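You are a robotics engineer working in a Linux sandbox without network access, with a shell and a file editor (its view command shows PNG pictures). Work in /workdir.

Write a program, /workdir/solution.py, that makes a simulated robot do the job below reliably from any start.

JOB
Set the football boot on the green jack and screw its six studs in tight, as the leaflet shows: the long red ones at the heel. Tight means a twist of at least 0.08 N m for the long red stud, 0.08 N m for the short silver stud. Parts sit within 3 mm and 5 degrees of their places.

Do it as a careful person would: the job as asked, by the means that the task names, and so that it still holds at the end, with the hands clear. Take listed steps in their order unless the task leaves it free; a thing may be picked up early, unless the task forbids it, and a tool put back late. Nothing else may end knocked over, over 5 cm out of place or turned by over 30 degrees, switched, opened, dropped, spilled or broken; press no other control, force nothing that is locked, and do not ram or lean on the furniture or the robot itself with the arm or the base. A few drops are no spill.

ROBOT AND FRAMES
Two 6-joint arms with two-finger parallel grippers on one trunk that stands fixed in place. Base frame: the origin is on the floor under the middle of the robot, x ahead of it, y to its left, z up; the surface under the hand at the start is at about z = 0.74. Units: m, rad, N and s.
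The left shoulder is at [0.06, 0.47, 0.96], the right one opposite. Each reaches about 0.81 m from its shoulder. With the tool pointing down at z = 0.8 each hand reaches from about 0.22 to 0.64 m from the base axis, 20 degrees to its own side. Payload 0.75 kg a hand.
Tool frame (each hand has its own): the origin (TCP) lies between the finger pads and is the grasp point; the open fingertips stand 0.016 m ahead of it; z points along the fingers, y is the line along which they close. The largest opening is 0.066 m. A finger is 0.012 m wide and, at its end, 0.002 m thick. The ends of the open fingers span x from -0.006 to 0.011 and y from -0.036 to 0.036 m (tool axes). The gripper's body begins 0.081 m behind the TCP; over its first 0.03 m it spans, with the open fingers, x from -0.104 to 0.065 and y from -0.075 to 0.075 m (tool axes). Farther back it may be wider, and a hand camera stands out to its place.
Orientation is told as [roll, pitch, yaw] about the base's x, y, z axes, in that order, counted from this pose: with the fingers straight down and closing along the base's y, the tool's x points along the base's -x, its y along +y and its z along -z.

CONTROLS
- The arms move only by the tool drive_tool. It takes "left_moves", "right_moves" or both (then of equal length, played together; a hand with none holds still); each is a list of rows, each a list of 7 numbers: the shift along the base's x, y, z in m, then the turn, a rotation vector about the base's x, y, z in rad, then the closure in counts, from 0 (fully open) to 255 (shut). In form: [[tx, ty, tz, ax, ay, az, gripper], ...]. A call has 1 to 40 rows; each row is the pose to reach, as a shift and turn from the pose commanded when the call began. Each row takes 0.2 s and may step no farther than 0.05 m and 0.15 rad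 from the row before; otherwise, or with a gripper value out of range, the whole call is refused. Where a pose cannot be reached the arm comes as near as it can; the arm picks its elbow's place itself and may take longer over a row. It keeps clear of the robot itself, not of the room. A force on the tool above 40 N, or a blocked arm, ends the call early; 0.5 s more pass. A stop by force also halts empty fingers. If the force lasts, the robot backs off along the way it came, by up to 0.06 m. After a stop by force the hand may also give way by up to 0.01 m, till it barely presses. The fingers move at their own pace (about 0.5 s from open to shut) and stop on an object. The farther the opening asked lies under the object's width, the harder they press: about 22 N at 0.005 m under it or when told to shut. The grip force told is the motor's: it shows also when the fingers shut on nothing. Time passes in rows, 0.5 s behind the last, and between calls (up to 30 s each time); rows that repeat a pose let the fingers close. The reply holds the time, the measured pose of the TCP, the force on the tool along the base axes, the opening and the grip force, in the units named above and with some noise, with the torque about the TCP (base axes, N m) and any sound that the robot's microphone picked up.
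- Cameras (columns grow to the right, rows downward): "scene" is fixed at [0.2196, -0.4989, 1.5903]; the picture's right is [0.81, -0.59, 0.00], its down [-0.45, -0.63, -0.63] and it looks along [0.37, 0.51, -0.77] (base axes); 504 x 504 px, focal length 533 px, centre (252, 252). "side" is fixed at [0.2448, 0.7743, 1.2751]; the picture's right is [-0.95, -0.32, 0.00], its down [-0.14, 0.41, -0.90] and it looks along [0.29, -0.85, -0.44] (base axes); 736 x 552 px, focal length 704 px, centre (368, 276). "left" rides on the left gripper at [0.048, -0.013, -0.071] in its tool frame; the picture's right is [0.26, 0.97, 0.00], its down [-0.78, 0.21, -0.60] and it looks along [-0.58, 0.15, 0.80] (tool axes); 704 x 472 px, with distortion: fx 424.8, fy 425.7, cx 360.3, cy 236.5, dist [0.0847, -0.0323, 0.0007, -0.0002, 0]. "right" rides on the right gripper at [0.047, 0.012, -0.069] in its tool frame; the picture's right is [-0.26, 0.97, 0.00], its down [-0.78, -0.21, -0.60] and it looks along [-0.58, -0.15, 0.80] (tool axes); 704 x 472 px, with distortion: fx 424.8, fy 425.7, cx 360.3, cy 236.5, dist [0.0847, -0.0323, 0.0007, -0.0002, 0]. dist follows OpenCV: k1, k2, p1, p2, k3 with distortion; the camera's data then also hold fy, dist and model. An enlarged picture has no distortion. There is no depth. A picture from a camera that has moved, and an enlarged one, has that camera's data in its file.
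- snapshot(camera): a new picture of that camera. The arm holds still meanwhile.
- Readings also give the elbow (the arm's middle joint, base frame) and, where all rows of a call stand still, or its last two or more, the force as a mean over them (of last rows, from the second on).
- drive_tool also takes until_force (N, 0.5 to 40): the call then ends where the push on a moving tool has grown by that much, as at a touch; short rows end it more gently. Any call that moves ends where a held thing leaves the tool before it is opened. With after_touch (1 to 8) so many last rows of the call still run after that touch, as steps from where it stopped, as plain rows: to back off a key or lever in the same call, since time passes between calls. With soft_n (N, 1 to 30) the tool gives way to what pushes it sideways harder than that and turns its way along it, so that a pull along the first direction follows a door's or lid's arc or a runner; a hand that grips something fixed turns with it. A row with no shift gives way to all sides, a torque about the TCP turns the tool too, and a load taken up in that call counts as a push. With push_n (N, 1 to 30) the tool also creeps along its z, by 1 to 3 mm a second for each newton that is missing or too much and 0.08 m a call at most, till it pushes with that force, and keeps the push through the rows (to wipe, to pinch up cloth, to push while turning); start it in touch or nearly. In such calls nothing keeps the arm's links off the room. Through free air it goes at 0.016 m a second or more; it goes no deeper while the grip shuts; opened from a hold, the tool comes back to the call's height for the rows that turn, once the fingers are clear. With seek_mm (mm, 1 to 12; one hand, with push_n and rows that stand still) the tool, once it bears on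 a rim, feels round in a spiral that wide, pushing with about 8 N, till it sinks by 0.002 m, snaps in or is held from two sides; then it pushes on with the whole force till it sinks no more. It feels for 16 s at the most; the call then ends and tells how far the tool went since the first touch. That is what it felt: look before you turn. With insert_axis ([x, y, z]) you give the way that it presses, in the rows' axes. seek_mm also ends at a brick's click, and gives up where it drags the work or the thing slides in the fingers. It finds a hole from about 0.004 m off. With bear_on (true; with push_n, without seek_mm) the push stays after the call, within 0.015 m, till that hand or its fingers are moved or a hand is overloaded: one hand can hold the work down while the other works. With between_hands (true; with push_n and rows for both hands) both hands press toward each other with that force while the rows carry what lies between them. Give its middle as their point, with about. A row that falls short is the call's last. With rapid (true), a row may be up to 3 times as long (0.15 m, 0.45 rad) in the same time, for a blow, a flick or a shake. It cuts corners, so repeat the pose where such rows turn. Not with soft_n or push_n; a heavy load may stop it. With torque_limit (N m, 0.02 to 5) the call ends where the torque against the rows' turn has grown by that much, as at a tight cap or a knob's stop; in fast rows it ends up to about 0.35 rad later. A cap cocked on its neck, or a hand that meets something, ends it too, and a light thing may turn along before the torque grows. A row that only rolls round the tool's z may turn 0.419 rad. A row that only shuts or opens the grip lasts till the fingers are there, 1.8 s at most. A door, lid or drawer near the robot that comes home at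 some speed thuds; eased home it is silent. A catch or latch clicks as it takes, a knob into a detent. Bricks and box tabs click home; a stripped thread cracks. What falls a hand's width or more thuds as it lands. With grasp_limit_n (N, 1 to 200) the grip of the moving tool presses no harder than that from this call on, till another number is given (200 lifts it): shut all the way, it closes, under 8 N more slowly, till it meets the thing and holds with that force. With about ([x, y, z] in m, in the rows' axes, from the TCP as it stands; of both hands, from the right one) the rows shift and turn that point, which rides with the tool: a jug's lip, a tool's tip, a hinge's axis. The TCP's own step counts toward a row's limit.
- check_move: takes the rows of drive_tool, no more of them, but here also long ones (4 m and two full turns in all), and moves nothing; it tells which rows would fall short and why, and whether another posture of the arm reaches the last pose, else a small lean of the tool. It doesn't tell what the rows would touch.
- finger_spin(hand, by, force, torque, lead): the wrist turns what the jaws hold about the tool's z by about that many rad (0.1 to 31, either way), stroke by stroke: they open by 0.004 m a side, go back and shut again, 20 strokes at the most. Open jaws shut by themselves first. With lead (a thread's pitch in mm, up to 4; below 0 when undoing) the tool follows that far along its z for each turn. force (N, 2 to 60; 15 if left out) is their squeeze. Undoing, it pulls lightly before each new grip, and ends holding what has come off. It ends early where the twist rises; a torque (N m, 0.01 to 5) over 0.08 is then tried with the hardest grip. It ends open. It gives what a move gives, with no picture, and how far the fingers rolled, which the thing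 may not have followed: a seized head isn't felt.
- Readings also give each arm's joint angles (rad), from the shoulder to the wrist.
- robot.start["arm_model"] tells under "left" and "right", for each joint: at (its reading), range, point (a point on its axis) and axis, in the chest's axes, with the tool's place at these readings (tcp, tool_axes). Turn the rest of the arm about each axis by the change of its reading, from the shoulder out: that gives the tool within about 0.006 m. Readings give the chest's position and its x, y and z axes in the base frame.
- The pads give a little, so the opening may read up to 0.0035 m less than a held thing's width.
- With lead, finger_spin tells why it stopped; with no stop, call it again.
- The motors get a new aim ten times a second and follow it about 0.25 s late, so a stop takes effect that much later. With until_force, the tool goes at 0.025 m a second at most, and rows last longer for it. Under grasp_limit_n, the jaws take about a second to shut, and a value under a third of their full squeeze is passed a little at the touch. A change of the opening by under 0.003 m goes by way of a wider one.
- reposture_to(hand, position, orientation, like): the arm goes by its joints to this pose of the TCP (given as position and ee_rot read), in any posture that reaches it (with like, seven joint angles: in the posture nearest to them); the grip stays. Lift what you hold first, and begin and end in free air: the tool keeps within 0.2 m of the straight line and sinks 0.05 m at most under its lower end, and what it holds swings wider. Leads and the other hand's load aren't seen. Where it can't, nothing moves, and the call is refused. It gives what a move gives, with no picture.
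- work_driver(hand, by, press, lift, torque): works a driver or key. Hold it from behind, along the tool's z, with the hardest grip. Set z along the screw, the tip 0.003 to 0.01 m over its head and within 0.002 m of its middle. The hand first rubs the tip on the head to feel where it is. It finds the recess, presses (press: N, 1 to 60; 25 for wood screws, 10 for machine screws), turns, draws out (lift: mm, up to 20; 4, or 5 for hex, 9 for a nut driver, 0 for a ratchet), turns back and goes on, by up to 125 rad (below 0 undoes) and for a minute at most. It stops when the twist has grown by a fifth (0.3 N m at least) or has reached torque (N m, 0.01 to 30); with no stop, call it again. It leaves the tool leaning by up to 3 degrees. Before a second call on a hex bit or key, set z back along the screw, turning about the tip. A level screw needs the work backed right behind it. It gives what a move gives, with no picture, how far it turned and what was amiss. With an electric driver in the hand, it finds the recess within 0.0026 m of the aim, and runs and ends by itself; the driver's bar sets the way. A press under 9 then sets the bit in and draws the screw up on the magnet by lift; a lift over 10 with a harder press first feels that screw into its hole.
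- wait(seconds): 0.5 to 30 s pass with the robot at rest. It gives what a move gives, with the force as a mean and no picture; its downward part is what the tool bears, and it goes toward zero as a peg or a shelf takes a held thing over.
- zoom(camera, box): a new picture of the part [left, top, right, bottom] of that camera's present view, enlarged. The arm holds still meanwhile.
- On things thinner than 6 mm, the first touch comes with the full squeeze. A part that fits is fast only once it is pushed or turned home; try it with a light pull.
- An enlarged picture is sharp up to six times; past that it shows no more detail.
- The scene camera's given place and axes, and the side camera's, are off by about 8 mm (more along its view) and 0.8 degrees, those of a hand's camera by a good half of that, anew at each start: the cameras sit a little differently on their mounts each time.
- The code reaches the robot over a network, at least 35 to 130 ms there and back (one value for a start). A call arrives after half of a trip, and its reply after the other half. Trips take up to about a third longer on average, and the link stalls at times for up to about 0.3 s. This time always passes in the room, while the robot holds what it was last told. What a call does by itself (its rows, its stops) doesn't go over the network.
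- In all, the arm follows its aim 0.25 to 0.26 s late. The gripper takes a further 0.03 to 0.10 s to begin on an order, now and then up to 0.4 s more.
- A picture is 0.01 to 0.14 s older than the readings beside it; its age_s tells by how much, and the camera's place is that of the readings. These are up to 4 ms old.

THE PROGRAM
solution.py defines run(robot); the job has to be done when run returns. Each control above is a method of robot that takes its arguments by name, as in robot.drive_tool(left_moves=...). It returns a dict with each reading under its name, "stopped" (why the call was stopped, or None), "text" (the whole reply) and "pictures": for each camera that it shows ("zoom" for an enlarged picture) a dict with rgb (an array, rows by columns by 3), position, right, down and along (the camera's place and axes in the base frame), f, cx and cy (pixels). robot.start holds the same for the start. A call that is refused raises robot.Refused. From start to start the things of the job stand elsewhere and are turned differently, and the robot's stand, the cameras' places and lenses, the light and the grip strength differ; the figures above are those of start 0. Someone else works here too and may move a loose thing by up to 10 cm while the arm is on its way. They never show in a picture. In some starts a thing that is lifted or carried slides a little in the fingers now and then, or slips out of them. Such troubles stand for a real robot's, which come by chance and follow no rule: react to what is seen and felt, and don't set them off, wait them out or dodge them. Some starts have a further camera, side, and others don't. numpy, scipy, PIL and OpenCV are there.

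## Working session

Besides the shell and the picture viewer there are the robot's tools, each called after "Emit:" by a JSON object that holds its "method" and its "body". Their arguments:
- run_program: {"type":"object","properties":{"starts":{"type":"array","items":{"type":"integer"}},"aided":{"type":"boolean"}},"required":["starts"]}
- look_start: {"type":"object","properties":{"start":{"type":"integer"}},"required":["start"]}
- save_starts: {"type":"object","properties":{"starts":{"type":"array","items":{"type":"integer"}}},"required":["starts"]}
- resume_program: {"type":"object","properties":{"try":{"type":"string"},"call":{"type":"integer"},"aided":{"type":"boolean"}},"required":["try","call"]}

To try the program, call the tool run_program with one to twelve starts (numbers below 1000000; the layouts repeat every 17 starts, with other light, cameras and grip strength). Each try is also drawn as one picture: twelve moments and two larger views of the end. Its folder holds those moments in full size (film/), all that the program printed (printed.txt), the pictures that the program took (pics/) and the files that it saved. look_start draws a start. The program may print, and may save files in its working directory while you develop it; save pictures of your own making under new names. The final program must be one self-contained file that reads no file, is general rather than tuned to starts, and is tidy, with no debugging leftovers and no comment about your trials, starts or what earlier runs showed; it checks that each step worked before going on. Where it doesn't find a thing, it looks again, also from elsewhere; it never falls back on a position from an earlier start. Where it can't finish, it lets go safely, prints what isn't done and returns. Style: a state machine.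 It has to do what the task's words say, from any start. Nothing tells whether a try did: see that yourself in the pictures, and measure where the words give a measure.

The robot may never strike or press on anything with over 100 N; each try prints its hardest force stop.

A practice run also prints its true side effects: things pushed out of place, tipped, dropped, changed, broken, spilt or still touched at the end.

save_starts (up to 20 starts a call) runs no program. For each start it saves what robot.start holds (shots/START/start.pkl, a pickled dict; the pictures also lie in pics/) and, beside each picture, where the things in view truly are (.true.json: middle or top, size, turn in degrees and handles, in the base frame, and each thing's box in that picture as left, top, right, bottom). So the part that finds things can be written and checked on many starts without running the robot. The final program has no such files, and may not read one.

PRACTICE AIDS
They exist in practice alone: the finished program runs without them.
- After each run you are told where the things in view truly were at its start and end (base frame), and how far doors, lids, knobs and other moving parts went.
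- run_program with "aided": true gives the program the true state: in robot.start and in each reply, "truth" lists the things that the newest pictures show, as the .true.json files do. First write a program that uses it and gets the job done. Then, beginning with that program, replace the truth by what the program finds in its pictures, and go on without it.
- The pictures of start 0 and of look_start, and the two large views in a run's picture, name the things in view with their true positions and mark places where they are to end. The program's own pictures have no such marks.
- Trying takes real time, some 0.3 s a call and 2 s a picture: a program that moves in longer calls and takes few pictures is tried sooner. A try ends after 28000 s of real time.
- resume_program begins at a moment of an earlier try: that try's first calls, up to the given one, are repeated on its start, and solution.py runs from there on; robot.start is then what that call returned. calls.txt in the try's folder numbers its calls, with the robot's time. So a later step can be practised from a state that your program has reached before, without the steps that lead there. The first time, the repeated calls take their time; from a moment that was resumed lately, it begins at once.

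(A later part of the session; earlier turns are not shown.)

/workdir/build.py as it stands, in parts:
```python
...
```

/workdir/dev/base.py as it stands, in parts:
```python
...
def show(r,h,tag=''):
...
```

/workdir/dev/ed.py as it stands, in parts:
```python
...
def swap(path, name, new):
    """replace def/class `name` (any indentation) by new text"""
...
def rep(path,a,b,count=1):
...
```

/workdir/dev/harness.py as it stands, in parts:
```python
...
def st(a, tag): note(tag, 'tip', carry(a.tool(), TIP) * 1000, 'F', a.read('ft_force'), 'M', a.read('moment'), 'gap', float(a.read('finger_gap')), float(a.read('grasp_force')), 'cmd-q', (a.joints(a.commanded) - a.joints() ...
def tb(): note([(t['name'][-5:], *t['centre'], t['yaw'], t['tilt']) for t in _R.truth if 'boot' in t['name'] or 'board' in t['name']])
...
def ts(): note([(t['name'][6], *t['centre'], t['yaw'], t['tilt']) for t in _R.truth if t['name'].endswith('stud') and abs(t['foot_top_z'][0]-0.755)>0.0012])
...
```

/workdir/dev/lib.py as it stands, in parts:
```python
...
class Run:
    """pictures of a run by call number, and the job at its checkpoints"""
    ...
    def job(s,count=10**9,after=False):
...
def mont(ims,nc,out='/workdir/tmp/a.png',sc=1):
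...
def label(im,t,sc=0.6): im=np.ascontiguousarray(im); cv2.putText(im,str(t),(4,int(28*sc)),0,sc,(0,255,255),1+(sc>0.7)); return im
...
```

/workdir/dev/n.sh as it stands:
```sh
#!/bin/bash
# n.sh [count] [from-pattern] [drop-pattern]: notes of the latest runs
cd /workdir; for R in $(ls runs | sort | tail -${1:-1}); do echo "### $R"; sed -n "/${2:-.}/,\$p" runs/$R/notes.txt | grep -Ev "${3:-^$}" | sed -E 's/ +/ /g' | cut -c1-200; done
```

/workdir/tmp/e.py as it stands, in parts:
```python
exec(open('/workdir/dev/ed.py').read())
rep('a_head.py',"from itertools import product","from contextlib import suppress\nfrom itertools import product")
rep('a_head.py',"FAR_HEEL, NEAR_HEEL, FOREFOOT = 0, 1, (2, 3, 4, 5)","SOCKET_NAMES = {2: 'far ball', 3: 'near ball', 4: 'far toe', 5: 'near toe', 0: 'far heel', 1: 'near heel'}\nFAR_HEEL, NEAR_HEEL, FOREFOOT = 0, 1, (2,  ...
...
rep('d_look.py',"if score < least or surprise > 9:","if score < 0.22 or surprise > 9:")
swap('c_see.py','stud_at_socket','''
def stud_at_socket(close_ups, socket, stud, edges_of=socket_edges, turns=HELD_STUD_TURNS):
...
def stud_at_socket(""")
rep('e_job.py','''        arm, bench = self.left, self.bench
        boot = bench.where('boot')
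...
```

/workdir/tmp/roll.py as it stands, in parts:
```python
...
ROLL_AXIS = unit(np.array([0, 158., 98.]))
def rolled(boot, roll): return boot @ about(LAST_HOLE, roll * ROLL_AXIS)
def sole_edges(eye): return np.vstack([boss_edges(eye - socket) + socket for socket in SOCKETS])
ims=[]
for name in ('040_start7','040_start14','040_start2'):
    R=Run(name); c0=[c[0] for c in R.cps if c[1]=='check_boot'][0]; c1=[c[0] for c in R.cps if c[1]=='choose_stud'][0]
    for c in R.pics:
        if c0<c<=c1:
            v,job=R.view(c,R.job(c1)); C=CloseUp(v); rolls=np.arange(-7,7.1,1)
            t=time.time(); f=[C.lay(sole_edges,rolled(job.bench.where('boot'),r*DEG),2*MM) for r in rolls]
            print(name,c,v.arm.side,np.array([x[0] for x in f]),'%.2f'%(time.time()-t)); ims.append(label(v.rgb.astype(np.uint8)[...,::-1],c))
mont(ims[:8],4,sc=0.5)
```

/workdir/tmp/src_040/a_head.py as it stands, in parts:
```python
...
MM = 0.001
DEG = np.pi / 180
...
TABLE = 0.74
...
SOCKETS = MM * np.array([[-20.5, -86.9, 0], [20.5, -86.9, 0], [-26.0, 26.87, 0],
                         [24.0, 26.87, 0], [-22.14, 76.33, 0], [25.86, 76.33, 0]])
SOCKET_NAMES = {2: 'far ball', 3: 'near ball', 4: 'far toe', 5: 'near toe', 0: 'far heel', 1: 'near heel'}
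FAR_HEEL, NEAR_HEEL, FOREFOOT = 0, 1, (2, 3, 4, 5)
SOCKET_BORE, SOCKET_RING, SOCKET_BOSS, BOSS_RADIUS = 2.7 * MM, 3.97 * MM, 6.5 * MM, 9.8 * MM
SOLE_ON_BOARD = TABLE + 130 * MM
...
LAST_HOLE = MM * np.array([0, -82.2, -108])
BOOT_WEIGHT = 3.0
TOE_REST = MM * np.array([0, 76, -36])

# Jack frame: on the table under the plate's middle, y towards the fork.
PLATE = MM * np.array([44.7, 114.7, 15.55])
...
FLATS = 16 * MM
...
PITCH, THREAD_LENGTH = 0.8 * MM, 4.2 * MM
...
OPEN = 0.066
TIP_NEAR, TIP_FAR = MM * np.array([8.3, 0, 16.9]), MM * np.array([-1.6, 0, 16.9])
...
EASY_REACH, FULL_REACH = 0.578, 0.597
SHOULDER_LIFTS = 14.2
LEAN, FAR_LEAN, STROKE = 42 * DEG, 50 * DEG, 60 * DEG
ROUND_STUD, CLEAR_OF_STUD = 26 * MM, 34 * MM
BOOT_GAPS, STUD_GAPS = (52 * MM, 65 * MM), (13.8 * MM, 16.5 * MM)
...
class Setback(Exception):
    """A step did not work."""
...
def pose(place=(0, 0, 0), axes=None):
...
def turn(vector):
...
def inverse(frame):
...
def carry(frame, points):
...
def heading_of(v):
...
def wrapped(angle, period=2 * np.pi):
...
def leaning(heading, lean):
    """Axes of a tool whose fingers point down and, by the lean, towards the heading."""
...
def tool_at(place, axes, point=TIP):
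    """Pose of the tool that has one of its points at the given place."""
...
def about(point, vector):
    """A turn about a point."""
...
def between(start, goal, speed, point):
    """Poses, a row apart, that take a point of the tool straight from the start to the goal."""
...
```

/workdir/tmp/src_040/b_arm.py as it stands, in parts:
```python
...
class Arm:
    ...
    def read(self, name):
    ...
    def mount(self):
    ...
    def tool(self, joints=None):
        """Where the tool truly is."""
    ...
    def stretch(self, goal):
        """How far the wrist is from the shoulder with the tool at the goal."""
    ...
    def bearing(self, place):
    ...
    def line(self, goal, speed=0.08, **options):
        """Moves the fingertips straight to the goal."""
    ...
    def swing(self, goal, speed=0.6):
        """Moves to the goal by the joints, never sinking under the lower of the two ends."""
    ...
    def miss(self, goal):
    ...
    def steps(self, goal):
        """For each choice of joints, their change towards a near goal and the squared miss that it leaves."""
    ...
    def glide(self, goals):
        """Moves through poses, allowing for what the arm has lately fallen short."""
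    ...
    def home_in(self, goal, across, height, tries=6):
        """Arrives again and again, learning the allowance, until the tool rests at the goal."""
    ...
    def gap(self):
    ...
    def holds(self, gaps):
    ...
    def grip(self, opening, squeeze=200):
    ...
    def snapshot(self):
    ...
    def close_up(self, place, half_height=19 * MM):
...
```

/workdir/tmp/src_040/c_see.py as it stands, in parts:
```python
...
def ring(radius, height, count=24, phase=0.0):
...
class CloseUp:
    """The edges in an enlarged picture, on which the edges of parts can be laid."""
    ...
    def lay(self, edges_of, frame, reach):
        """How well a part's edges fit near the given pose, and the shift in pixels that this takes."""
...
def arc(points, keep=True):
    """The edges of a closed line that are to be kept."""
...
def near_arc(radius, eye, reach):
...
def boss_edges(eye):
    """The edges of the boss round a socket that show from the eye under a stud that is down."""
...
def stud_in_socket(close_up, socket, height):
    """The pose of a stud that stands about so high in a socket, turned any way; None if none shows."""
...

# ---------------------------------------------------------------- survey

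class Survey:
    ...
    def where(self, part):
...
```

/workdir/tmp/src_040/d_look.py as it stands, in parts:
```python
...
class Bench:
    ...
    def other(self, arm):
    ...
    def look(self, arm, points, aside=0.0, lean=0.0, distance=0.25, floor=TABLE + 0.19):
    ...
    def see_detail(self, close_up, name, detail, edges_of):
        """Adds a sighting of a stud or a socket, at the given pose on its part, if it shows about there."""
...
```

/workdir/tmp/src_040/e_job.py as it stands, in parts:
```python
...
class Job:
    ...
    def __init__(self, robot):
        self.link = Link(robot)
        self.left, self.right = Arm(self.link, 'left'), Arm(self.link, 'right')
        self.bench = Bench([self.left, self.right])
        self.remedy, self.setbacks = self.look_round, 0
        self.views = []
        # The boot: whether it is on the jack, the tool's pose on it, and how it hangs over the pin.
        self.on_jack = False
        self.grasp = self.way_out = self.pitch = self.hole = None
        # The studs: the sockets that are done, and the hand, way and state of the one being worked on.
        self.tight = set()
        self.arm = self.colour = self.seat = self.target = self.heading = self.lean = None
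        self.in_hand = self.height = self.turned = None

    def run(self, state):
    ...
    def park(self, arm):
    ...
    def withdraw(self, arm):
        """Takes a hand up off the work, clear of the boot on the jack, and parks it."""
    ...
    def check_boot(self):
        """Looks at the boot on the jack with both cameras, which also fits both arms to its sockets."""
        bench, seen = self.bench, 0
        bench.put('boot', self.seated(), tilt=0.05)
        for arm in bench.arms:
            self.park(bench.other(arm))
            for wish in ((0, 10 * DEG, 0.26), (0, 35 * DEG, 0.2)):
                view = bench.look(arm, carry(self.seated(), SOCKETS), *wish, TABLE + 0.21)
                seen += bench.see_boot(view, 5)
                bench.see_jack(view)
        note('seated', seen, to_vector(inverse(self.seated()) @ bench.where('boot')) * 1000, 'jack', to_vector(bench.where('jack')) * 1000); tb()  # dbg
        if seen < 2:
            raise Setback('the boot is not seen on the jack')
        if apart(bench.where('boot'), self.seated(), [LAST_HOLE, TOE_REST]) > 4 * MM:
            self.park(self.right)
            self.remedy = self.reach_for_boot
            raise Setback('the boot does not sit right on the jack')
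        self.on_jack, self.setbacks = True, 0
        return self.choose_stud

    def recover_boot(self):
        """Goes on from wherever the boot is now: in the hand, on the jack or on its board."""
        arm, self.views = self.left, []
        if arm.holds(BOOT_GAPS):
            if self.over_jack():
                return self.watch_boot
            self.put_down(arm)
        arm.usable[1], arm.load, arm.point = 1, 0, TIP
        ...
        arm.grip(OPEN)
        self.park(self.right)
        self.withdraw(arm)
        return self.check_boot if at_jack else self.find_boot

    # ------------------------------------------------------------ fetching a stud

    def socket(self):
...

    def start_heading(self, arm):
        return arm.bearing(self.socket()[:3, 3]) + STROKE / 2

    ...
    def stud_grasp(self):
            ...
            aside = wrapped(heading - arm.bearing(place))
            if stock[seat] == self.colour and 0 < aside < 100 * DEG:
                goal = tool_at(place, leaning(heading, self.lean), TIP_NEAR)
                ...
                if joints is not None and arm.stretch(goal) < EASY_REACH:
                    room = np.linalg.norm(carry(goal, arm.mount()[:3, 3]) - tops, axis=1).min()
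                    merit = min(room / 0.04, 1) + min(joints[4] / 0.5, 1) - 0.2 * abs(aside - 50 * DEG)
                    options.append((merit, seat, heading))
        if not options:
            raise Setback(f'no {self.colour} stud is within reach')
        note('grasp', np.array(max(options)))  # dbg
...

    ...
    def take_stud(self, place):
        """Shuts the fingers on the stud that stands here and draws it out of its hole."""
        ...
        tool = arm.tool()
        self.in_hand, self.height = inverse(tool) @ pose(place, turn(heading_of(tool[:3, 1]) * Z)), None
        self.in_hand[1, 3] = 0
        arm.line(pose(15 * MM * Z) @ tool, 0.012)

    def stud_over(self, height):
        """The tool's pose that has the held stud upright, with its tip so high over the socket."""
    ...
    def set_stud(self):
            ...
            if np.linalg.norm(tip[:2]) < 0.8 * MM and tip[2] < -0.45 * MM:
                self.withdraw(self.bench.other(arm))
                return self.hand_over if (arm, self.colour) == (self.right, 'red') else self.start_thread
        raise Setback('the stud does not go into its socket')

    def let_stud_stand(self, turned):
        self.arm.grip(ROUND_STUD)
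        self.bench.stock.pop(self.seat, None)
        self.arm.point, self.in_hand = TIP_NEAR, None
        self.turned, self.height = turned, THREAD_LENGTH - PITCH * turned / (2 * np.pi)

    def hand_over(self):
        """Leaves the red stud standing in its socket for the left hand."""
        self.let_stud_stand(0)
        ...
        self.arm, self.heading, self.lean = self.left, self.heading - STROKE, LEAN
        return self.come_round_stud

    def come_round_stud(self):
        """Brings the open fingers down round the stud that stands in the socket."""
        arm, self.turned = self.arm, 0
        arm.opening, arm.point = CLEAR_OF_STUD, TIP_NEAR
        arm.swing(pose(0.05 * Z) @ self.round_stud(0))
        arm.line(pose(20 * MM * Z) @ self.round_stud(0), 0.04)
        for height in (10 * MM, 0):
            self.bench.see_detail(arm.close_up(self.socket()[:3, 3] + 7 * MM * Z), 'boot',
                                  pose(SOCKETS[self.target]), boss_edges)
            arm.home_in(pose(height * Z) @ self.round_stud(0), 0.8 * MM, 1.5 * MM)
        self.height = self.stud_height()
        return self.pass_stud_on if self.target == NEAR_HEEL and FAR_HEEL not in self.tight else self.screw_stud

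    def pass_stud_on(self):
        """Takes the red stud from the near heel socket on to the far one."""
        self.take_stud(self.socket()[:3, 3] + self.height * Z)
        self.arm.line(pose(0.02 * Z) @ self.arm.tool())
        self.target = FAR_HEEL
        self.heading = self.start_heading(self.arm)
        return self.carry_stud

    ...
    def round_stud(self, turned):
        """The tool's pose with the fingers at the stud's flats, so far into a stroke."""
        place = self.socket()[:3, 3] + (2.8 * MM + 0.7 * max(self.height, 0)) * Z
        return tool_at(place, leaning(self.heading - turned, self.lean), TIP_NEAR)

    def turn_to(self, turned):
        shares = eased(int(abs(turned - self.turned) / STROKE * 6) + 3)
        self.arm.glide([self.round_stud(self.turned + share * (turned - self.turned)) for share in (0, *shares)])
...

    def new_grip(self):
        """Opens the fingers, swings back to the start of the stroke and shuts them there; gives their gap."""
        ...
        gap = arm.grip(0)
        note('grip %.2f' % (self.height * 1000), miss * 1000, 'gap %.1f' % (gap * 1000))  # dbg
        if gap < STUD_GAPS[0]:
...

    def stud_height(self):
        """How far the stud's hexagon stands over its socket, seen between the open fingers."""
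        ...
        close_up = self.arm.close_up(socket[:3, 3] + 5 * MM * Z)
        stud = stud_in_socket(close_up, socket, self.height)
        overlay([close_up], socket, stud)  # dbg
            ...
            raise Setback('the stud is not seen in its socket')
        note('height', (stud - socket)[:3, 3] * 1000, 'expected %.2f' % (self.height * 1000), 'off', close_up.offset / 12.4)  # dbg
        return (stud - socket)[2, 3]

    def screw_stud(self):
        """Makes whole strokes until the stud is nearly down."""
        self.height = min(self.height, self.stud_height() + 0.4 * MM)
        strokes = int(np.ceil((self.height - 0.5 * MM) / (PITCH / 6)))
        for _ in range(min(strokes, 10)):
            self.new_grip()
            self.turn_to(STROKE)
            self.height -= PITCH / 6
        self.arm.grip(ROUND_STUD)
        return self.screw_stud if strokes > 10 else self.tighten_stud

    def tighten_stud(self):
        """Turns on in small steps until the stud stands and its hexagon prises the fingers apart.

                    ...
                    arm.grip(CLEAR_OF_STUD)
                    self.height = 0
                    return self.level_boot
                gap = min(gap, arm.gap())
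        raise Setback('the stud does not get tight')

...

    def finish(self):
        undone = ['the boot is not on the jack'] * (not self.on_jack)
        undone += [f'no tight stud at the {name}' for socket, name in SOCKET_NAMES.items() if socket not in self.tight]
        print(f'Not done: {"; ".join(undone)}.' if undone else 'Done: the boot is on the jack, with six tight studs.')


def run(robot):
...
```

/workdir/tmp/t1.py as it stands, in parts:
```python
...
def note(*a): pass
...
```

```bash
cd /workdir && cat > dev/tight.py <<'E'
"""tight.py RUNPREFIX: per stud, the last tightening steps"""
import sys,glob,re
for d in sorted(glob.glob(f'/workdir/runs/{sys.argv[1]}*')):
    L=open(d+'/notes.txt').read().splitlines(); out=[]; 
    for i,l in enumerate(L):
        if '===== tighten_stud' in l:
            j=i+1
            while j<len(L) and '=====' not in L[j]: j+=1
            S=[[float(x) for x in re.findall(r'-?\d+\.?\d*',m.split('step')[1])] for m in L[i:j] if ' step ' in m]
            h=[m for m in L[j:j+14] if ' height ' in m][:1]
            if S: out.append('%d:g%.1f M%+.2f F%.0f h%s'%(len(S),S[-1][0],S[-1][3]-sum(s[3] for s in S[:-1])/max(len(S)-1,1),S[-1][4],'%.1f'%float(re.findall(r'-?\d+\.?\d*',h[0].split('height')[1])[2]) if h else '?'))
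    print(d.split('_start')[1],' | '.join(out))
E
python dev/tight.py 040
```

```text
11 15:g15.9 M+0.25 F33 h0.1 | 15:g15.7 M+0.05 F33 h0.0 | 15:g15.7 M+0.33 F33 h-0.2 | 15:g15.9 M+0.28 F33 h-0.0 | 15:g15.9 M+0.23 F33 h0.1 | 15:g15.9 M+0.29 F33 h0.1
14 15:g15.8 M+0.28 F28 h0.1 | 15:g15.8 M+0.25 F29 h0.0 | 15:g15.8 M+0.29 F29 h-0.2 | 15:g15.8 M+0.28 F29 h0.0 | 15:g15.8 M+0.31 F29 h-0.0 | 15:g15.8 M+0.12 F29 h0.1
18 15:g16.0 M+0.23 F33 h0.1 | 15:g16.0 M+0.32 F34 h-0.0 | 15:g16.0 M+0.32 F34 h0.0 | 15:g16.0 M+0.26 F33 h0.0
2 15:g15.9 M+0.33 F30 h0.1 | 15:g15.9 M+0.23 F30 h0.0 | 15:g15.9 M+0.22 F30 h0.0 | 15:g15.9 M+0.25 F30 h-0.1 | 15:g16.2 M+0.26 F30 h0.1 | 21:g16.2 M+0.22 F30 h0.1
21 15:g15.9 M+0.24 F23 h0.1 | 15:g15.9 M+0.23 F23 h0.0 | 15:g15.9 M+0.28 F23 h-0.2 | 15:g15.9 M+0.11 F23 h-0.0 | 15:g16.2 M+0.25 F23 h0.0 | 11:g16.2 M+0.19 F24 h-0.0
7 15:g15.6 M+0.35 F33 h0.0 | 15:g15.6 M+0.30 F33 h-0.0 | 15:g15.9 M+0.30 F33 h0.1 | 15:g15.9 M+0.24 F33 h-0.8
```

```bash
cd /workdir && cat > tmp/edit1.py <<'E'
exec(open('dev/ed.py').read())
rep('a_head.py', """SOCKET_NAMES = {2: 'far ball', 3: 'near ball', 4: 'far toe', 5: 'near toe', 0: 'far heel', 1: 'near heel'}
FAR_HEEL, NEAR_HEEL, FOREFOOT = 0, 1, (2, 3, 4, 5)
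""", """SOCKET_NAMES = 'far heel', 'near heel', 'far ball', 'near ball', 'far toe', 'near toe'
FAR_HEEL, NEAR_HEEL, FAR_BALL, NEAR_BALL, FAR_TOE, NEAR_TOE = range(6)
""")
rep('a_head.py', """TOE_REST = MM * np.array([0, 76, -36])
""", """TOE_REST = MM * np.array([0, 76, -36])
ROLL_AXIS, LEVEL = np.array([0, 0.85, 0.527]), 1.6 * DEG
""")
rep('a_head.py', "LEAN, FAR_LEAN, STROKE = 42 * DEG, 50 * DEG, 60 * DEG", "LEAN, FULL_LEAN, STROKE = 42 * DEG, 62 * DEG, 60 * DEG")
rep('c_see.py', '''# ---------------------------------------------------------------- survey
''', '''def rolled(boot, roll):
    """The boot's pose when it has rolled, within the jack's play, about the line from the pin to the fork."""
    return boot @ about(LAST_HOLE, roll * ROLL_AXIS)


def boot_roll(close_up, boot, heights):
    """How far the boot, with studs standing so high in some sockets, has rolled; None if it does not show."""
    def sole_edges(eye):
        bare, stud = arc(ring(SOCKET_RING, 0, 24)), near_arc(1.05 * FLATS / 2, eye, 0.3)
        return np.vstack([np.vstack([boss_edges(eye - place), stud + heights[k] * Z if k in heights else bare]) + place
                          for k, place in enumerate(SOCKETS)])

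    score, roll = max((close_up.lay(sole_edges, rolled(boot, roll), 2 * MM)[0], roll)
                      for roll in np.linspace(-8, 8, 33) * DEG)
    note('roll %.1f score %.2f' % (roll / DEG, score), (100 * np.array([close_up.lay(sole_edges, rolled(boot, r * DEG), 2 * MM)[0] for r in range(-7, 8)])).astype(int))  # dbg
    return roll if score > 0.2 else None


# ---------------------------------------------------------------- survey
''')
rep('e_job.py', """        # The studs: the sockets that are done, and the hand, way and state of the one being worked on.
        self.tight = set()
        self.arm = self.colour = self.seat = self.target = self.heading = self.lean = None
        self.in_hand = self.height = self.turned = None
""", """        # The studs: the steps to come, how high they stand in the sockets, and which are tight.
        self.steps, self.heights, self.tight = [], {}, set()
        # The present step: its hand, ends and attitude, the stud's pose in the hand, and the stroke's progress.
        self.arm = self.source = self.target = self.seat = self.heading = self.lean = None
        self.in_hand = self.turned = None
""")
rep('e_job.py', "        self.on_jack = False\n", "        self.on_jack, self.roll = False, 0.0\n")
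rep('e_job.py', """        self.on_jack, self.setbacks = True, 0
        return self.choose_stud""", """        self.on_jack = True
        return self.plan_studs""")
swap('e_job.py', 'start_heading', '''
    def start_heading(self, arm, socket):
        return arm.bearing(carry(self.bench.where('boot'), SOCKETS[socket])) + STROKE / 2

    def least_lean(self, arm, socket, heading):
        """How far a hand has to lean to reach a socket with ease."""
        place = carry(self.bench.where('boot'), SOCKETS[socket] + 5 * MM * Z)
        return next((lean for lean in np.arange(LEAN, FULL_LEAN, 2 * DEG)
                     if arm.stretch(tool_at(place, leaning(heading, lean), TIP_NEAR)) < EASY_REACH - 0.006), FULL_LEAN)

    def plan_studs(self):
        """Lists the steps as a hand, a source and a socket; from a socket to itself means screwing in.

        Only the right hand reaches the block, and only the left one can turn the heel's studs. So these go by way
        of a socket that both reach. If that is in the forefoot, they wait loose in the heel until their turn.
        """
        left, right = self.left, self.right

        def fit(*sockets):
            return [step for socket in sockets for step in ((right, 'silver', socket), (right, socket, socket))]

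        if self.least_lean(right, NEAR_HEEL, self.start_heading(left, NEAR_HEEL) + STROKE) < FULL_LEAN:
            self.steps = [*fit(FAR_BALL, NEAR_BALL, FAR_TOE, NEAR_TOE),
                          (right, 'red', NEAR_HEEL), (left, NEAR_HEEL, FAR_HEEL), (left, FAR_HEEL, FAR_HEEL),
                          (right, 'red', NEAR_HEEL), (left, NEAR_HEEL, NEAR_HEEL)]
        else:
            self.steps = [*fit(FAR_BALL, FAR_TOE, NEAR_TOE),
                          (right, 'red', NEAR_BALL), (left, NEAR_BALL, FAR_HEEL),
                          (right, 'red', NEAR_BALL), (left, NEAR_BALL, NEAR_HEEL),
                          *fit(NEAR_BALL), (left, NEAR_HEEL, NEAR_HEEL), (left, FAR_HEEL, FAR_HEEL)]
        return self.begin_step
''')
swap('e_job.py', 'choose_stud', '''
    def begin_step(self):
        if not self.steps:
            return self.finish
        self.arm, self.source, self.target = self.steps[0]
        self.remedy = self.recover_stud
        if self.source in self.heights:
            self.face(self.source)
            return self.come_round_stud
        self.face(self.target)
        return self.find_block

    def face(self, socket):
        """Makes a socket the target. A red stud is set there with its flats as the left hand wants them."""
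        self.target, self.heading = socket, self.start_heading(self.arm, socket)
        if self.source == 'red':
            self.heading = self.start_heading(self.left, socket) + STROKE
        if self.in_hand is None:
            self.lean = self.least_lean(self.arm, socket, self.heading)
        note('face', self.arm.side, self.source, socket, 'heading %.0f lean %.0f' % (self.heading / DEG, self.lean / DEG))  # dbg

    def step_done(self):
        self.steps, self.setbacks = self.steps[1:], 0
''')
rep('e_job.py', "stock[seat] == self.colour and", "stock[seat] == self.source and")
rep('e_job.py', "f'no {self.colour} stud is within reach'", "f'no {self.source} stud is within reach'")
rep('e_job.py', """                    room = np.linalg.norm(carry(goal, arm.mount()[:3, 3]) - tops, axis=1).min()
""", """                    sight = np.linspace(place, carry(goal, arm.mount()[:3, 3]), 3)[1:, None]
                    room = np.linalg.norm(sight - tops, axis=-1).min()
""")
rep('e_job.py', "self.in_hand, self.height = inverse(tool) @ pose(place, turn(heading_of(tool[:3, 1]) * Z)), None", "self.in_hand = inverse(tool) @ pose(place, turn(heading_of(tool[:3, 1]) * Z))")
rep('e_job.py', """        self.in_hand[1, 3] = 0
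""", """        self.in_hand[1, 3] = 0
        self.heights.pop(self.source, None)
        self.face(self.steps[0][2])
""")
rep('e_job.py', """                self.withdraw(self.bench.other(arm))
                return self.hand_over if (arm, self.colour) == (self.right, 'red') else self.start_thread
""", """                self.withdraw(self.bench.other(arm))
                return self.start_thread if self.steps[1] == (arm, self.target, self.target) else self.leave_stud
""")
swap('e_job.py', 'let_stud_stand', '''
    def let_stud_stand(self, turned):
        self.arm.grip(ROUND_STUD)
        self.bench.stock.pop(self.seat, None)
        self.arm.point, self.in_hand, self.turned = TIP_NEAR, None, turned
        self.heights[self.target] = THREAD_LENGTH - PITCH * turned / (2 * np.pi)
        self.step_done()
''')
swap('e_job.py', 'hand_over', '''
    def leave_stud(self):
        """Leaves the stud standing loose in its socket."""
        self.let_stud_stand(0)
        self.withdraw(self.arm)
        return self.begin_step
''')
swap('e_job.py', 'come_round_stud', '''
    def come_round_stud(self):
        """Brings the open fingers down round the stud that stands in the socket."""
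        arm = self.arm
        self.turned = self.lengthwise()
        arm.opening, arm.point = CLEAR_OF_STUD, TIP_NEAR
        arm.swing(pose(0.05 * Z) @ self.round_stud(self.turned))
        arm.line(pose(20 * MM * Z) @ self.round_stud(self.turned), 0.04)
        for height in (10 * MM, 0):
            self.bench.see_detail(arm.close_up(self.socket()[:3, 3] + 7 * MM * Z), 'boot',
                                  pose(SOCKETS[self.target]), boss_edges)
            arm.home_in(pose(height * Z) @ self.round_stud(self.turned), 0.8 * MM, 1.5 * MM)
        self.heights[self.target] = self.stud_height()
        return self.screw_stud if self.target == self.steps[0][2] else self.pass_stud_on
''')
swap('e_job.py', 'pass_stud_on', '''
    def pass_stud_on(self):
        self.take_stud(self.socket()[:3, 3] + self.heights[self.target] * Z)
        self.arm.line(pose(0.02 * Z) @ self.arm.tool())
        return self.carry_stud
''')
rep('e_job.py', "0.7 * max(self.height, 0)", "0.7 * max(self.heights[self.target], 0)")
rep('e_job.py', '''    def turn_to(self, turned):
''', '''    def lengthwise(self):
        """The end of the stroke at which the fingers point more along the boot."""
        along = heading_of(self.socket()[:3, 1])
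        return min((0, STROKE), key=lambda turned: abs(wrapped(self.heading - turned - along, np.pi)))

    def turn_to(self, turned):
''')
rep('e_job.py', "note('grip %.2f' % (self.height * 1000)", "note('grip %.2f' % (self.heights[self.target] * 1000)")
rep('e_job.py', "stud_in_socket(close_up, socket, self.height)", "stud_in_socket(close_up, socket, self.heights[self.target])")
rep('e_job.py', "'expected %.2f' % (self.height * 1000)", "'expected %.2f' % (self.heights[self.target] * 1000)")
swap('e_job.py', 'screw_stud', '''
    def screw_stud(self):
        """Makes whole strokes until the stud is nearly down."""
        self.heights[self.target] = min(self.heights[self.target], self.stud_height() + 0.4 * MM)
        strokes = int(np.ceil((self.heights[self.target] - 0.5 * MM) / (PITCH / 6)))
        for _ in range(min(strokes, 10)):
            self.new_grip()
            self.turn_to(STROKE)
            self.heights[self.target] -= PITCH / 6
        self.arm.grip(ROUND_STUD)
        return self.screw_stud if strokes > 10 else self.tighten_stud
''')
rep('e_job.py', """                    self.height = 0
                    return self.level_boot
""", """                    self.heights[self.target] = 0
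                    return self.check_stud
""")
swap('e_job.py', 'level_boot', '''
    def check_stud(self):
        """Tightening rolls the boot; a light pinch on the stud brings it back. Then the stud must show down."""
        arm = self.arm
        self.turn_to(self.lengthwise())
        arm.home_in(self.round_stud(self.turned), 0.6 * MM, 2 * MM, 4)
        arm.grip(0, 6)
        arm.grip(CLEAR_OF_STUD)
        if abs(self.stud_height()) > 0.6 * MM:
            raise Setback('the stud does not show down on its socket')
        tb(); ts()  # dbg
        self.tight.add(self.target)
        self.step_done()
        self.withdraw(arm)
        return self.inspect_boot

    # ------------------------------------------------------------ keeping the work in order

    def free_arm(self):
        return self.right if self.left.holds(STUD_GAPS) else self.left

    def inspect_boot(self):
        """Sees whether the boot still stands level on the jack."""
        arm, boot = self.free_arm(), self.bench.where('boot')
        arm.opening = OPEN
        view = self.bench.look(arm, carry(boot, SOCKETS), -35 * DEG * arm.outward, 20 * DEG, 0.2, TABLE + 0.22)
        roll = boot_roll(CloseUp(view), boot, self.heights)
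        if roll is None:
            raise Setback('the boot is not made out on the jack')
        self.roll = roll
        if abs(roll) > LEVEL:
            self.remedy = self.level_boot
            raise Setback('the boot has rolled on the jack')
        self.park(arm)
        return self.begin_step if self.in_hand is None else self.carry_stud

    def level_boot(self):
        """Pinches the boss of a socket lightly and brings it back to its place."""
        arm, boot, self.remedy = self.free_arm(), self.bench.where('boot'), self.recover_stud
        for socket in (NEAR_HEEL, NEAR_BALL):
            place = carry(boot, SOCKETS[socket] - 2 * MM * Z)
            heading = arm.bearing(place) - 15 * DEG * arm.outward
            lean = self.least_lean(arm, socket, heading)
            if lean < FULL_LEAN:
                break
        level = tool_at(place, leaning(heading, lean), TIP_NEAR)
        start = rolled(boot, self.roll) @ inverse(boot) @ level
        arm.opening, arm.point = CLEAR_OF_STUD, TIP_NEAR
        arm.swing(pose(0.05 * Z) @ start)
        arm.line(pose(0.02 * Z) @ start, 0.04)
        for height in (10 * MM, 0):
            arm.home_in(pose(height * Z) @ start, 1.5 * MM, MM, 4)
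        arm.grip(0, 6)
        st(arm, 'pinch')  # dbg
        arm.glide(between(start, level, 0.01, TIP_NEAR))
        note('levelled', arm.miss(level) * 1000)  # dbg
        arm.grip(CLEAR_OF_STUD)
        self.withdraw(arm)
        return self.inspect_boot
''')
rep('e_job.py', """        self.withdraw(arm)
        if self.in_hand is not None:
            return self.carry_stud
        return self.choose_stud if self.height is None else self.come_round_stud
""", """        self.withdraw(arm)
        return self.inspect_boot
""")
swap('e_job.py', 'finish', '''
    def finish(self):
        undone = ['the boot is not set level on the jack'] * (not self.on_jack or bool(abs(self.roll) > LEVEL))
        undone += [f'no tight stud at the {name}' for k, name in enumerate(SOCKET_NAMES) if k not in self.tight]
        print(f'Not done: {"; ".join(undone)}.' if undone else 'Done: the boot is on the jack, with six tight studs.')
''')
E
python tmp/edit1.py && grep -n "self.height\b\|self.colour\|FAR_LEAN\|FOREFOOT\|choose_stud" src/*.py
cat > tmp/exp_roll.py <<'E'

def experiment(job):
    job.remedy = job.recover_stud; job.arm = job.right
    job.park(job.right)
    for arm, roll in ((job.left, -5.5), (job.right, -5.5), (job.left, 5.5), (job.right, 5.5)):
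        # roll it with the left hand
        a, boot = job.left, job.bench.where('boot')
        place = carry(boot, SOCKETS[1] - 2 * MM * Z)
        level = tool_at(place, leaning(a.bearing(place) - 15 * DEG, LEAN), TIP_NEAR)
        a.opening, a.point = CLEAR_OF_STUD, TIP_NEAR
        a.swing(pose(0.05 * Z) @ level); a.line(pose(0.012 * Z) @ level, 0.04); a.home_in(level, 1.5 * MM, MM, 4)
        a.grip(0, 6); a.glide(between(level, rolled(boot, roll * DEG) @ inverse(boot) @ level, 0.01, TIP_NEAR)); a.grip(CLEAR_OF_STUD); job.withdraw(a)
        job.free_arm = lambda: arm
        for k in range(3):
            try:
                job.inspect_boot(); tb(); break
            except Setback as e:
                note('SETBACK', e); tb()
                job.level_boot()
E
grep "=====" runs/040_start7/notes.txt | head -16 | tr '\n' ' '; python build.py from=040_start7:75 exp=tmp/exp_roll.py
```

```text
0 0s ===== look_round 14 20s ===== find_jack 24 38s ===== find_boot 32 51s ===== reach_for_boot 39 61s ===== lift_boot 41 66s ===== carry_boot 42 70s ===== watch_boot 47 76s ===== align_boot 50 80s ===== feel_for_pin 52 86s ===== recover_boot 52 86s ===== watch_boot 55 88s ===== align_boot 58 92s ===== feel_for_pin 60 98s ===== lower_boot 65 109s ===== check_boot 75 130s ===== choose_stud resume 040_start7 (75, 'choose_stud')
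```

Emit:
{"method": "resume_program", "body": {"try": "040_start7", "call": 75, "aided": true}}

```text
start 7: the program ran to its end; ended at 253 s after 41 calls; force stops 0; side effects: none; picture: runs/041_start7/film.png
truly, at the start (base frame, m): football boot middle [0.612, 0.259, 0.816], turned -167.0 degrees; long red stud middle [0.511, -0.374, 0.767], turned -78.0 degrees; long red stud middle [0.54, -0.266, 0.767], turned -78.0 degrees; short silver stud middle [0.491, -0.276, 0.764], turned -78.0 degrees; short silver stud middle [0.501, -0.325, 0.764], turned -78.0 degrees; short silver stud middle [0.55, -0.315, 0.764], turned -78.0 degrees; short silver stud middle [0.56, -0.364, 0.764], turned -78.0 degrees; stud block middle [0.526, -0.32, 0.75], turned -78.0 degrees
truly, at the end (base frame, m): football boot middle [0.56, -0.02, 0.844], turned 179.0 degrees; long red stud middle [0.511, -0.374, 0.767], turned -78.0 degrees; long red stud middle [0.54, -0.266, 0.767], turned -78.0 degrees; short silver stud middle [0.491, -0.276, 0.764], turned -78.0 degrees; short silver stud middle [0.501, -0.325, 0.764], turned -78.0 degrees; short silver stud middle [0.55, -0.315, 0.764], turned -78.0 degrees; short silver stud middle [0.56, -0.364, 0.764], turned -78.0 degrees; carrying board middle [0.613, 0.259, 0.787], turned -167.0 degrees; leaflet middle [0.774, -0.109, 0.873], turned -86.0 degrees; stud block middle [0.526, -0.32, 0.75], turned -78.0 degrees
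, line 334, in send
    raise Setback(reply['stopped'].split(';')[0])
<run_path>.Setback: stopped in row 10 (left hand): the held thing left the tool
```

```bash
cd /workdir && dev/n.sh 1 . arrived; python dev/show.py $(ls runs | sort | tail -1) 4 0.5
```

```text
### 041_start7
75 130s ===== run
88 169s roll -0.5 score 0.36 [ 5 7 10 11 13 21 33 33 25 18 16 17 15 11 9]
89 174s [(' boot', 0.559, -0.02, 0.844, 180.0, 1), ('board', 0.613, 0.259, 0.787, -167.0, 0)]
99 203s roll -5.0 score 0.34 [23 29 34 33 29 23 21 19 16 12 8 7 8 9 9]
99 203s SETBACK the boot has rolled on the jack
99 203s [(' boot', 0.56, -0.02, 0.844, 178.0, 4), ('board', 0.613, 0.259, 0.787, -167.0, 0)]
104 216s pinch tip [547.65 71.15 900.52] F [-0.8 -0.3 2. ] M [-0.04 0.11 0.09] gap 0.0187 8.3 cmd-q [ -2.55 -8.93 -14.3 0.64 -0.82 3.59]
105 219s levelled [ 1.74 -1.07 1.5 ]
110 233s roll 0.0 score 0.37 [ 9 13 15 17 20 27 34 37 34 28 25 23 21 17 15]
111 238s [(' boot', 0.56, -0.02, 0.844, -180.0, 0), ('board', 0.613, 0.259, 0.787, -167.0, 0)]
116 253s STOPPED stopped in row 10 (left hand): the held thing left the tool; the commanded pose is now the measured one
116 253s Traceback (most recent call last):
 File "solution.py", line 1941, in run
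 if 'experiment' in globals(): checkpoint(job, job.run); experiment(job)
 ~~~~~~~~~~^^^^^
 File "solution.py", line 1981, in experiment
 a.grip(0, 6); a.glide(between(level, rolled(boot, roll * DEG) @ inverse(boot) @ level, 0.01, TIP_NEAR)); a.grip(CLEAR_OF_STUD); job.withdraw(a)
 ~~~~~~~^^^^^^^^^^^^^^^^^^^^^^^^^^^^^^^^^^^^^^^^^^^^^^^^^^^^^^^^^^^^^^^^^^^^^^^^^^^^^^^^^^
 File "solution.py", line 424, in glide
 self.send(self.lead(self.plan([pose(self.allowance) @ goal for goal in goals]))[0])
 ~~~~~~~~~^^^^^^^^^^^^^^^^^^^^^^^^^^^^^^^^^^^^^^^^^^^^^^^^^^^^^^^^^^^^^^^^^^^^^^^^^^
 File "solution.py", line 334, in send
 raise Setback(reply['stopped'].split(';')[0])
<run_path>.Setback: stopped in row 10 (left hand): the held thing left the tool

[88, 99, 110]
```

View /workdir/tmp/a.png

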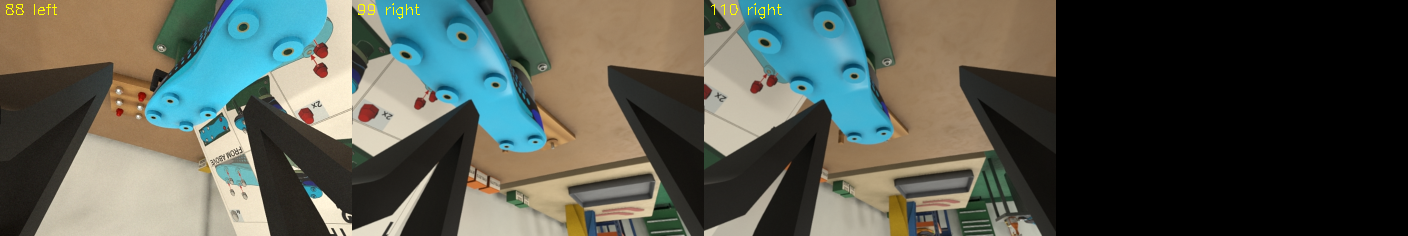

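```bash
cd /workdir && python - <<'E'
exec(open('dev/ed.py').read())
rep('e_job.py', "SOCKETS[socket] - 2 * MM * Z)", "SOCKETS[socket] - 3.5 * MM * Z)")
rep('e_job.py', '''        arm.grip(0, 6)
        st(arm, 'pinch')  # dbg
        arm.glide(between(start, level, 0.01, TIP_NEAR))
        note('levelled', arm.miss(level) * 1000)  # dbg
''', '''        arm.grip(2 * BOSS_RADIUS + 1.5 * MM)
        arm.glide(between(start, level, 0.01, TIP_NEAR))
        arm.grip(0, 6)
        note('levelled', arm.miss(level) * 1000, arm.gap())  # dbg
''')
rep('e_job.py', '"""Pinches the boss of a socket lightly and brings it back to its place."""', '"""Takes the boss of a socket between the fingers and guides it back to its place."""')
E
sed -i 's/- 2 \* MM \* Z/- 3.5 * MM * Z/; s/a.grip(0, 6); a.glide/a.grip(0.021); a.glide/; s/5\.5/6.5/g' tmp/exp_roll.py; python build.py from=040_start7:75 exp=tmp/exp_roll.py
```

```text
resume 040_start7 (75, 'choose_stud')
```

Emit:
{"method": "resume_program", "body": {"try": "040_start7", "call": 75, "aided": true}}

```text
start 7: the program ran to its end; ended at 266 s after 46 calls; force stops 0; side effects: none; picture: runs/042_start7/film.png
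truly, at the start (base frame, m): football boot middle [0.612, 0.259, 0.816], turned -167.0 degrees; long red stud middle [0.511, -0.374, 0.767], turned -78.0 degrees; long red stud middle [0.54, -0.266, 0.767], turned -78.0 degrees; short silver stud middle [0.491, -0.276, 0.764], turned -78.0 degrees; short silver stud middle [0.501, -0.325, 0.764], turned -78.0 degrees; short silver stud middle [0.55, -0.315, 0.764], turned -78.0 degrees; short silver stud middle [0.56, -0.364, 0.764], turned -78.0 degrees; stud block middle [0.526, -0.32, 0.75], turned -78.0 degrees
truly, at the end (base frame, m): football boot middle [0.56, -0.019, 0.844], turned -180.0 degrees; long red stud middle [0.511, -0.374, 0.767], turned -78.0 degrees; long red stud middle [0.54, -0.266, 0.767], turned -78.0 degrees; short silver stud middle [0.491, -0.276, 0.764], turned -78.0 degrees; short silver stud middle [0.501, -0.325, 0.764], turned -78.0 degrees; short silver stud middle [0.55, -0.315, 0.764], turned -78.0 degrees; short silver stud middle [0.56, -0.364, 0.764], turned -78.0 degrees; stud block middle [0.526, -0.32, 0.75], turned -78.0 degrees; carrying board middle [0.613, 0.259, 0.787], turned -167.0 degrees
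```

```bash
cd /workdir && dev/n.sh 1 . SETBACK | sed 's/, (.board.*//'
```

```text
### 042_start7
75 130s ===== run
79 144s arrived [-0.68 -0.97 0.79] allowance [-0.54 -0.78 0.63]
86 162s roll 0.0 score 0.38 [ 4 5 8 11 11 16 28 37 31 22 16 16 15 12 10]
87 167s [(' boot', 0.559, -0.019, 0.844, 180.0, 0)
90 176s arrived [ 0.38 -0.05 -0.2 ] allowance [-0.24 -0.82 0.47]
97 194s roll -0.5 score 0.38 [ 5 9 11 15 21 30 36 36 31 25 23 23 21 18 17]
98 199s [(' boot', 0.559, -0.019, 0.844, 180.0, 0)
101 209s arrived [ 0.39 0.66 -1.41] allowance [ 0.07 -0.29 -0.66]
102 212s arrived [ 0.05 -0.47 -0.24] allowance [ 0.1 -0.52 -0.78]
109 229s roll 0.5 score 0.38 [ 8 9 10 13 12 17 29 37 34 25 19 19 17 16 13]
110 234s [(' boot', 0.56, -0.019, 0.844, -180.0, 0)
113 244s arrived [ 0.64 -0.53 0.69] allowance [ 0.61 -0.95 -0.22]
120 261s roll 0.0 score 0.37 [ 5 8 11 14 19 27 34 37 34 27 22 23 22 21 19]
121 266s [(' boot', 0.56, -0.019, 0.844, -180.0, 0)
```

```bash
cd /workdir && cat > tmp/exp_roll.py <<'E'

def experiment(job):
    job.remedy = job.recover_stud; job.arm = job.right
    a, boot = job.left, job.bench.where('boot')
    job.bench.look(job.right, carry(boot, SOCKETS), 35 * DEG, 20 * DEG, 0.2, TABLE + 0.22)
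    def see(tag):
        note(tag, a.gap(), a.read('ft_force'), carry(inverse(boot), carry(a.tool(), TIP_NEAR)) * 1000 - SOCKETS[1] * 1000); boot_roll(CloseUp(job.right.snapshot()), boot, {})
    for roll in (-6.5, -9, 9):
        place = carry(boot, SOCKETS[1] - 3.5 * MM * Z)
        level = tool_at(place, leaning(a.bearing(place) - 15 * DEG, LEAN), TIP_NEAR)
        a.opening, a.point = CLEAR_OF_STUD, TIP_NEAR
        a.swing(pose(0.05 * Z) @ level); a.line(pose(0.012 * Z) @ level, 0.04); a.home_in(level, 1.5 * MM, MM, 4)
        a.grip(0.021); see('fork'); job.right.close_up(place)
        end = rolled(boot, roll * DEG) @ inverse(boot) @ level
        a.glide(between(level, end, 0.01, TIP_NEAR)); see('moved'); job.right.close_up(place)
        a.grip(0.04); see('open')
        a.grip(0.021); a.glide(between(end, level, 0.01, TIP_NEAR)); a.grip(0, 6); see('back'); a.grip(CLEAR_OF_STUD)
        a.line(pose(0.03 * Z) @ level, 0.04)
E
python build.py from=040_start7:75 exp=tmp/exp_roll.py
```

```text
resume 040_start7 (75, 'choose_stud')
```

Emit:
{"method": "resume_program", "body": {"try": "040_start7", "call": 75, "aided": true}}

```text
start 7: the program ran to its end; ended at 223 s after 57 calls; force stops 0; side effects: none; picture: runs/043_start7/film.png
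truly, at the start (base frame, m): football boot middle [0.612, 0.259, 0.816], turned -167.0 degrees; long red stud middle [0.511, -0.374, 0.767], turned -78.0 degrees; long red stud middle [0.54, -0.266, 0.767], turned -78.0 degrees; short silver stud middle [0.491, -0.276, 0.764], turned -78.0 degrees; short silver stud middle [0.501, -0.325, 0.764], turned -78.0 degrees; short silver stud middle [0.55, -0.315, 0.764], turned -78.0 degrees; short silver stud middle [0.56, -0.364, 0.764], turned -78.0 degrees; stud block middle [0.526, -0.32, 0.75], turned -78.0 degrees
truly, at the end (base frame, m): football boot middle [0.561, -0.02, 0.844], turned -180.0 degrees; long red stud middle [0.511, -0.374, 0.767], turned -78.0 degrees; long red stud middle [0.54, -0.266, 0.767], turned -78.0 degrees; short silver stud middle [0.491, -0.276, 0.764], turned -78.0 degrees; short silver stud middle [0.501, -0.325, 0.764], turned -78.0 degrees; short silver stud middle [0.55, -0.315, 0.764], turned -78.0 degrees; short silver stud middle [0.56, -0.364, 0.764], turned -78.0 degrees; carrying board middle [0.613, 0.259, 0.787], turned -167.0 degrees; leaflet middle [0.774, -0.109, 0.873], turned -86.0 degrees; stud block middle [0.526, -0.32, 0.75], turned -78.0 degrees
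```

```bash
cd /workdir && dev/n.sh 1 . arrived | sed -E 's/(score ....).*/\1/' | paste - -; python - <<'E'
exec(open('/workdir/dev/lib.py').read())
R=Run(sorted(os.listdir('runs'))[-1])
mont([label(cv2.imread(f)[::-1,::-1],c) for c,(f,*_) in R.pics.items() if 'zoom' in f],3,sc=0.5)
E
```

```text
### 043_start7	75 130s ===== run
84 153s fork 0.0211 [-4.7 2.3 1. ] [-0.33 0.6 -4.02]	85 153s roll 0.0 score 0.35
87 158s moved 0.0211 [-9.8 4.9 -1.5] [-5.74 3.09 -2.15]	88 158s roll -2.0 score 0.35
90 159s open 0.04 [-8.2 5.2 -0.2] [-10.53 -1.16 -2.12]	91 159s roll -0.5 score 0.34
94 166s back 0 [ 8.7 -4.8 -1.2] [0.72 1.76 0.87]	95 166s roll -0.5 score 0.34
101 177s fork 0.0211 [-7.7 3.4 0.8] [ 0.1 0.35 -3.61]	102 177s roll -0.5 score 0.33
104 182s moved 0.0213 [-10.3 4.5 0.9] [-9.56 3.13 -1.64]	105 182s roll -4.5 score 0.34
107 184s open 0.0403 [-9.3 5.2 0.6] [-13.26 -1.67 -1.1 ]	108 184s roll -4.5 score 0.32
111 191s back 0.0192 [ 9.1 -5.2 0.5] [-0.24 -0.27 -1.91]	112 191s roll -1.0 score 0.32
119 206s fork 0.0213 [-6.9 3.7 -0.2] [ 0.27 0.49 -3.72]	120 206s roll 0.0 score 0.32
122 210s moved 0.0213 [ 9.5 -3.2 -1.3] [ 7.73 -3.76 -4.87]	123 210s roll 0.0 score 0.34
125 212s open 0.0406 [ 7.3 -4.2 -2.7] [13.48 3.23 -5.1 ]	126 212s roll 0.0 score 0.34
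129 219s back 0.0192 [-8.9 5.1 1.7] [ 0.6 0.45 -3.63]	130 219s roll 0.5 score 0.35
```

View /workdir/tmp/a.png

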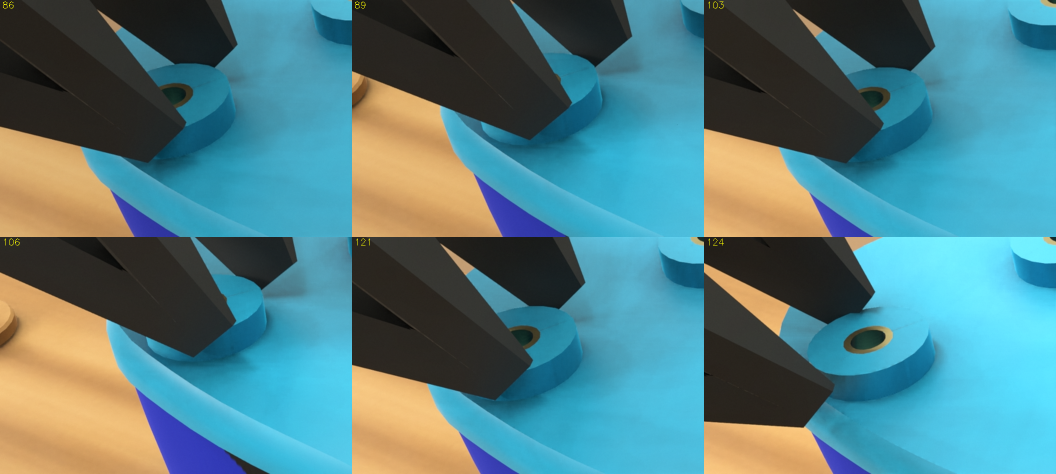

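```bash
cd /workdir && python - <<'E'
exec(open('dev/ed.py').read())
rep('e_job.py', '''        for socket in (NEAR_HEEL, NEAR_BALL):
            place = carry(boot, SOCKETS[socket] - 3.5 * MM * Z)
            heading = arm.bearing(place) - 15 * DEG * arm.outward
            lean = self.least_lean(arm, socket, heading)
            if lean < FULL_LEAN:
                break
        level = tool_at(place, leaning(heading, lean), TIP_NEAR)
''', '''        for socket, aside in ((NEAR_HEEL, 45 * DEG), (NEAR_HEEL, 20 * DEG), (NEAR_BALL, 20 * DEG)):
            place = carry(boot, SOCKETS[socket] - 3.5 * MM * Z)
            heading = arm.bearing(place) - aside * arm.outward
            lean = self.least_lean(arm, socket, heading)
            if lean < FULL_LEAN:
                break
        level = tool_at(place + turn(heading * Z) @ (1.5 * MM * X), leaning(heading, lean), TIP_NEAR)
''')
E
python build.py
```

```text
(no output)
```

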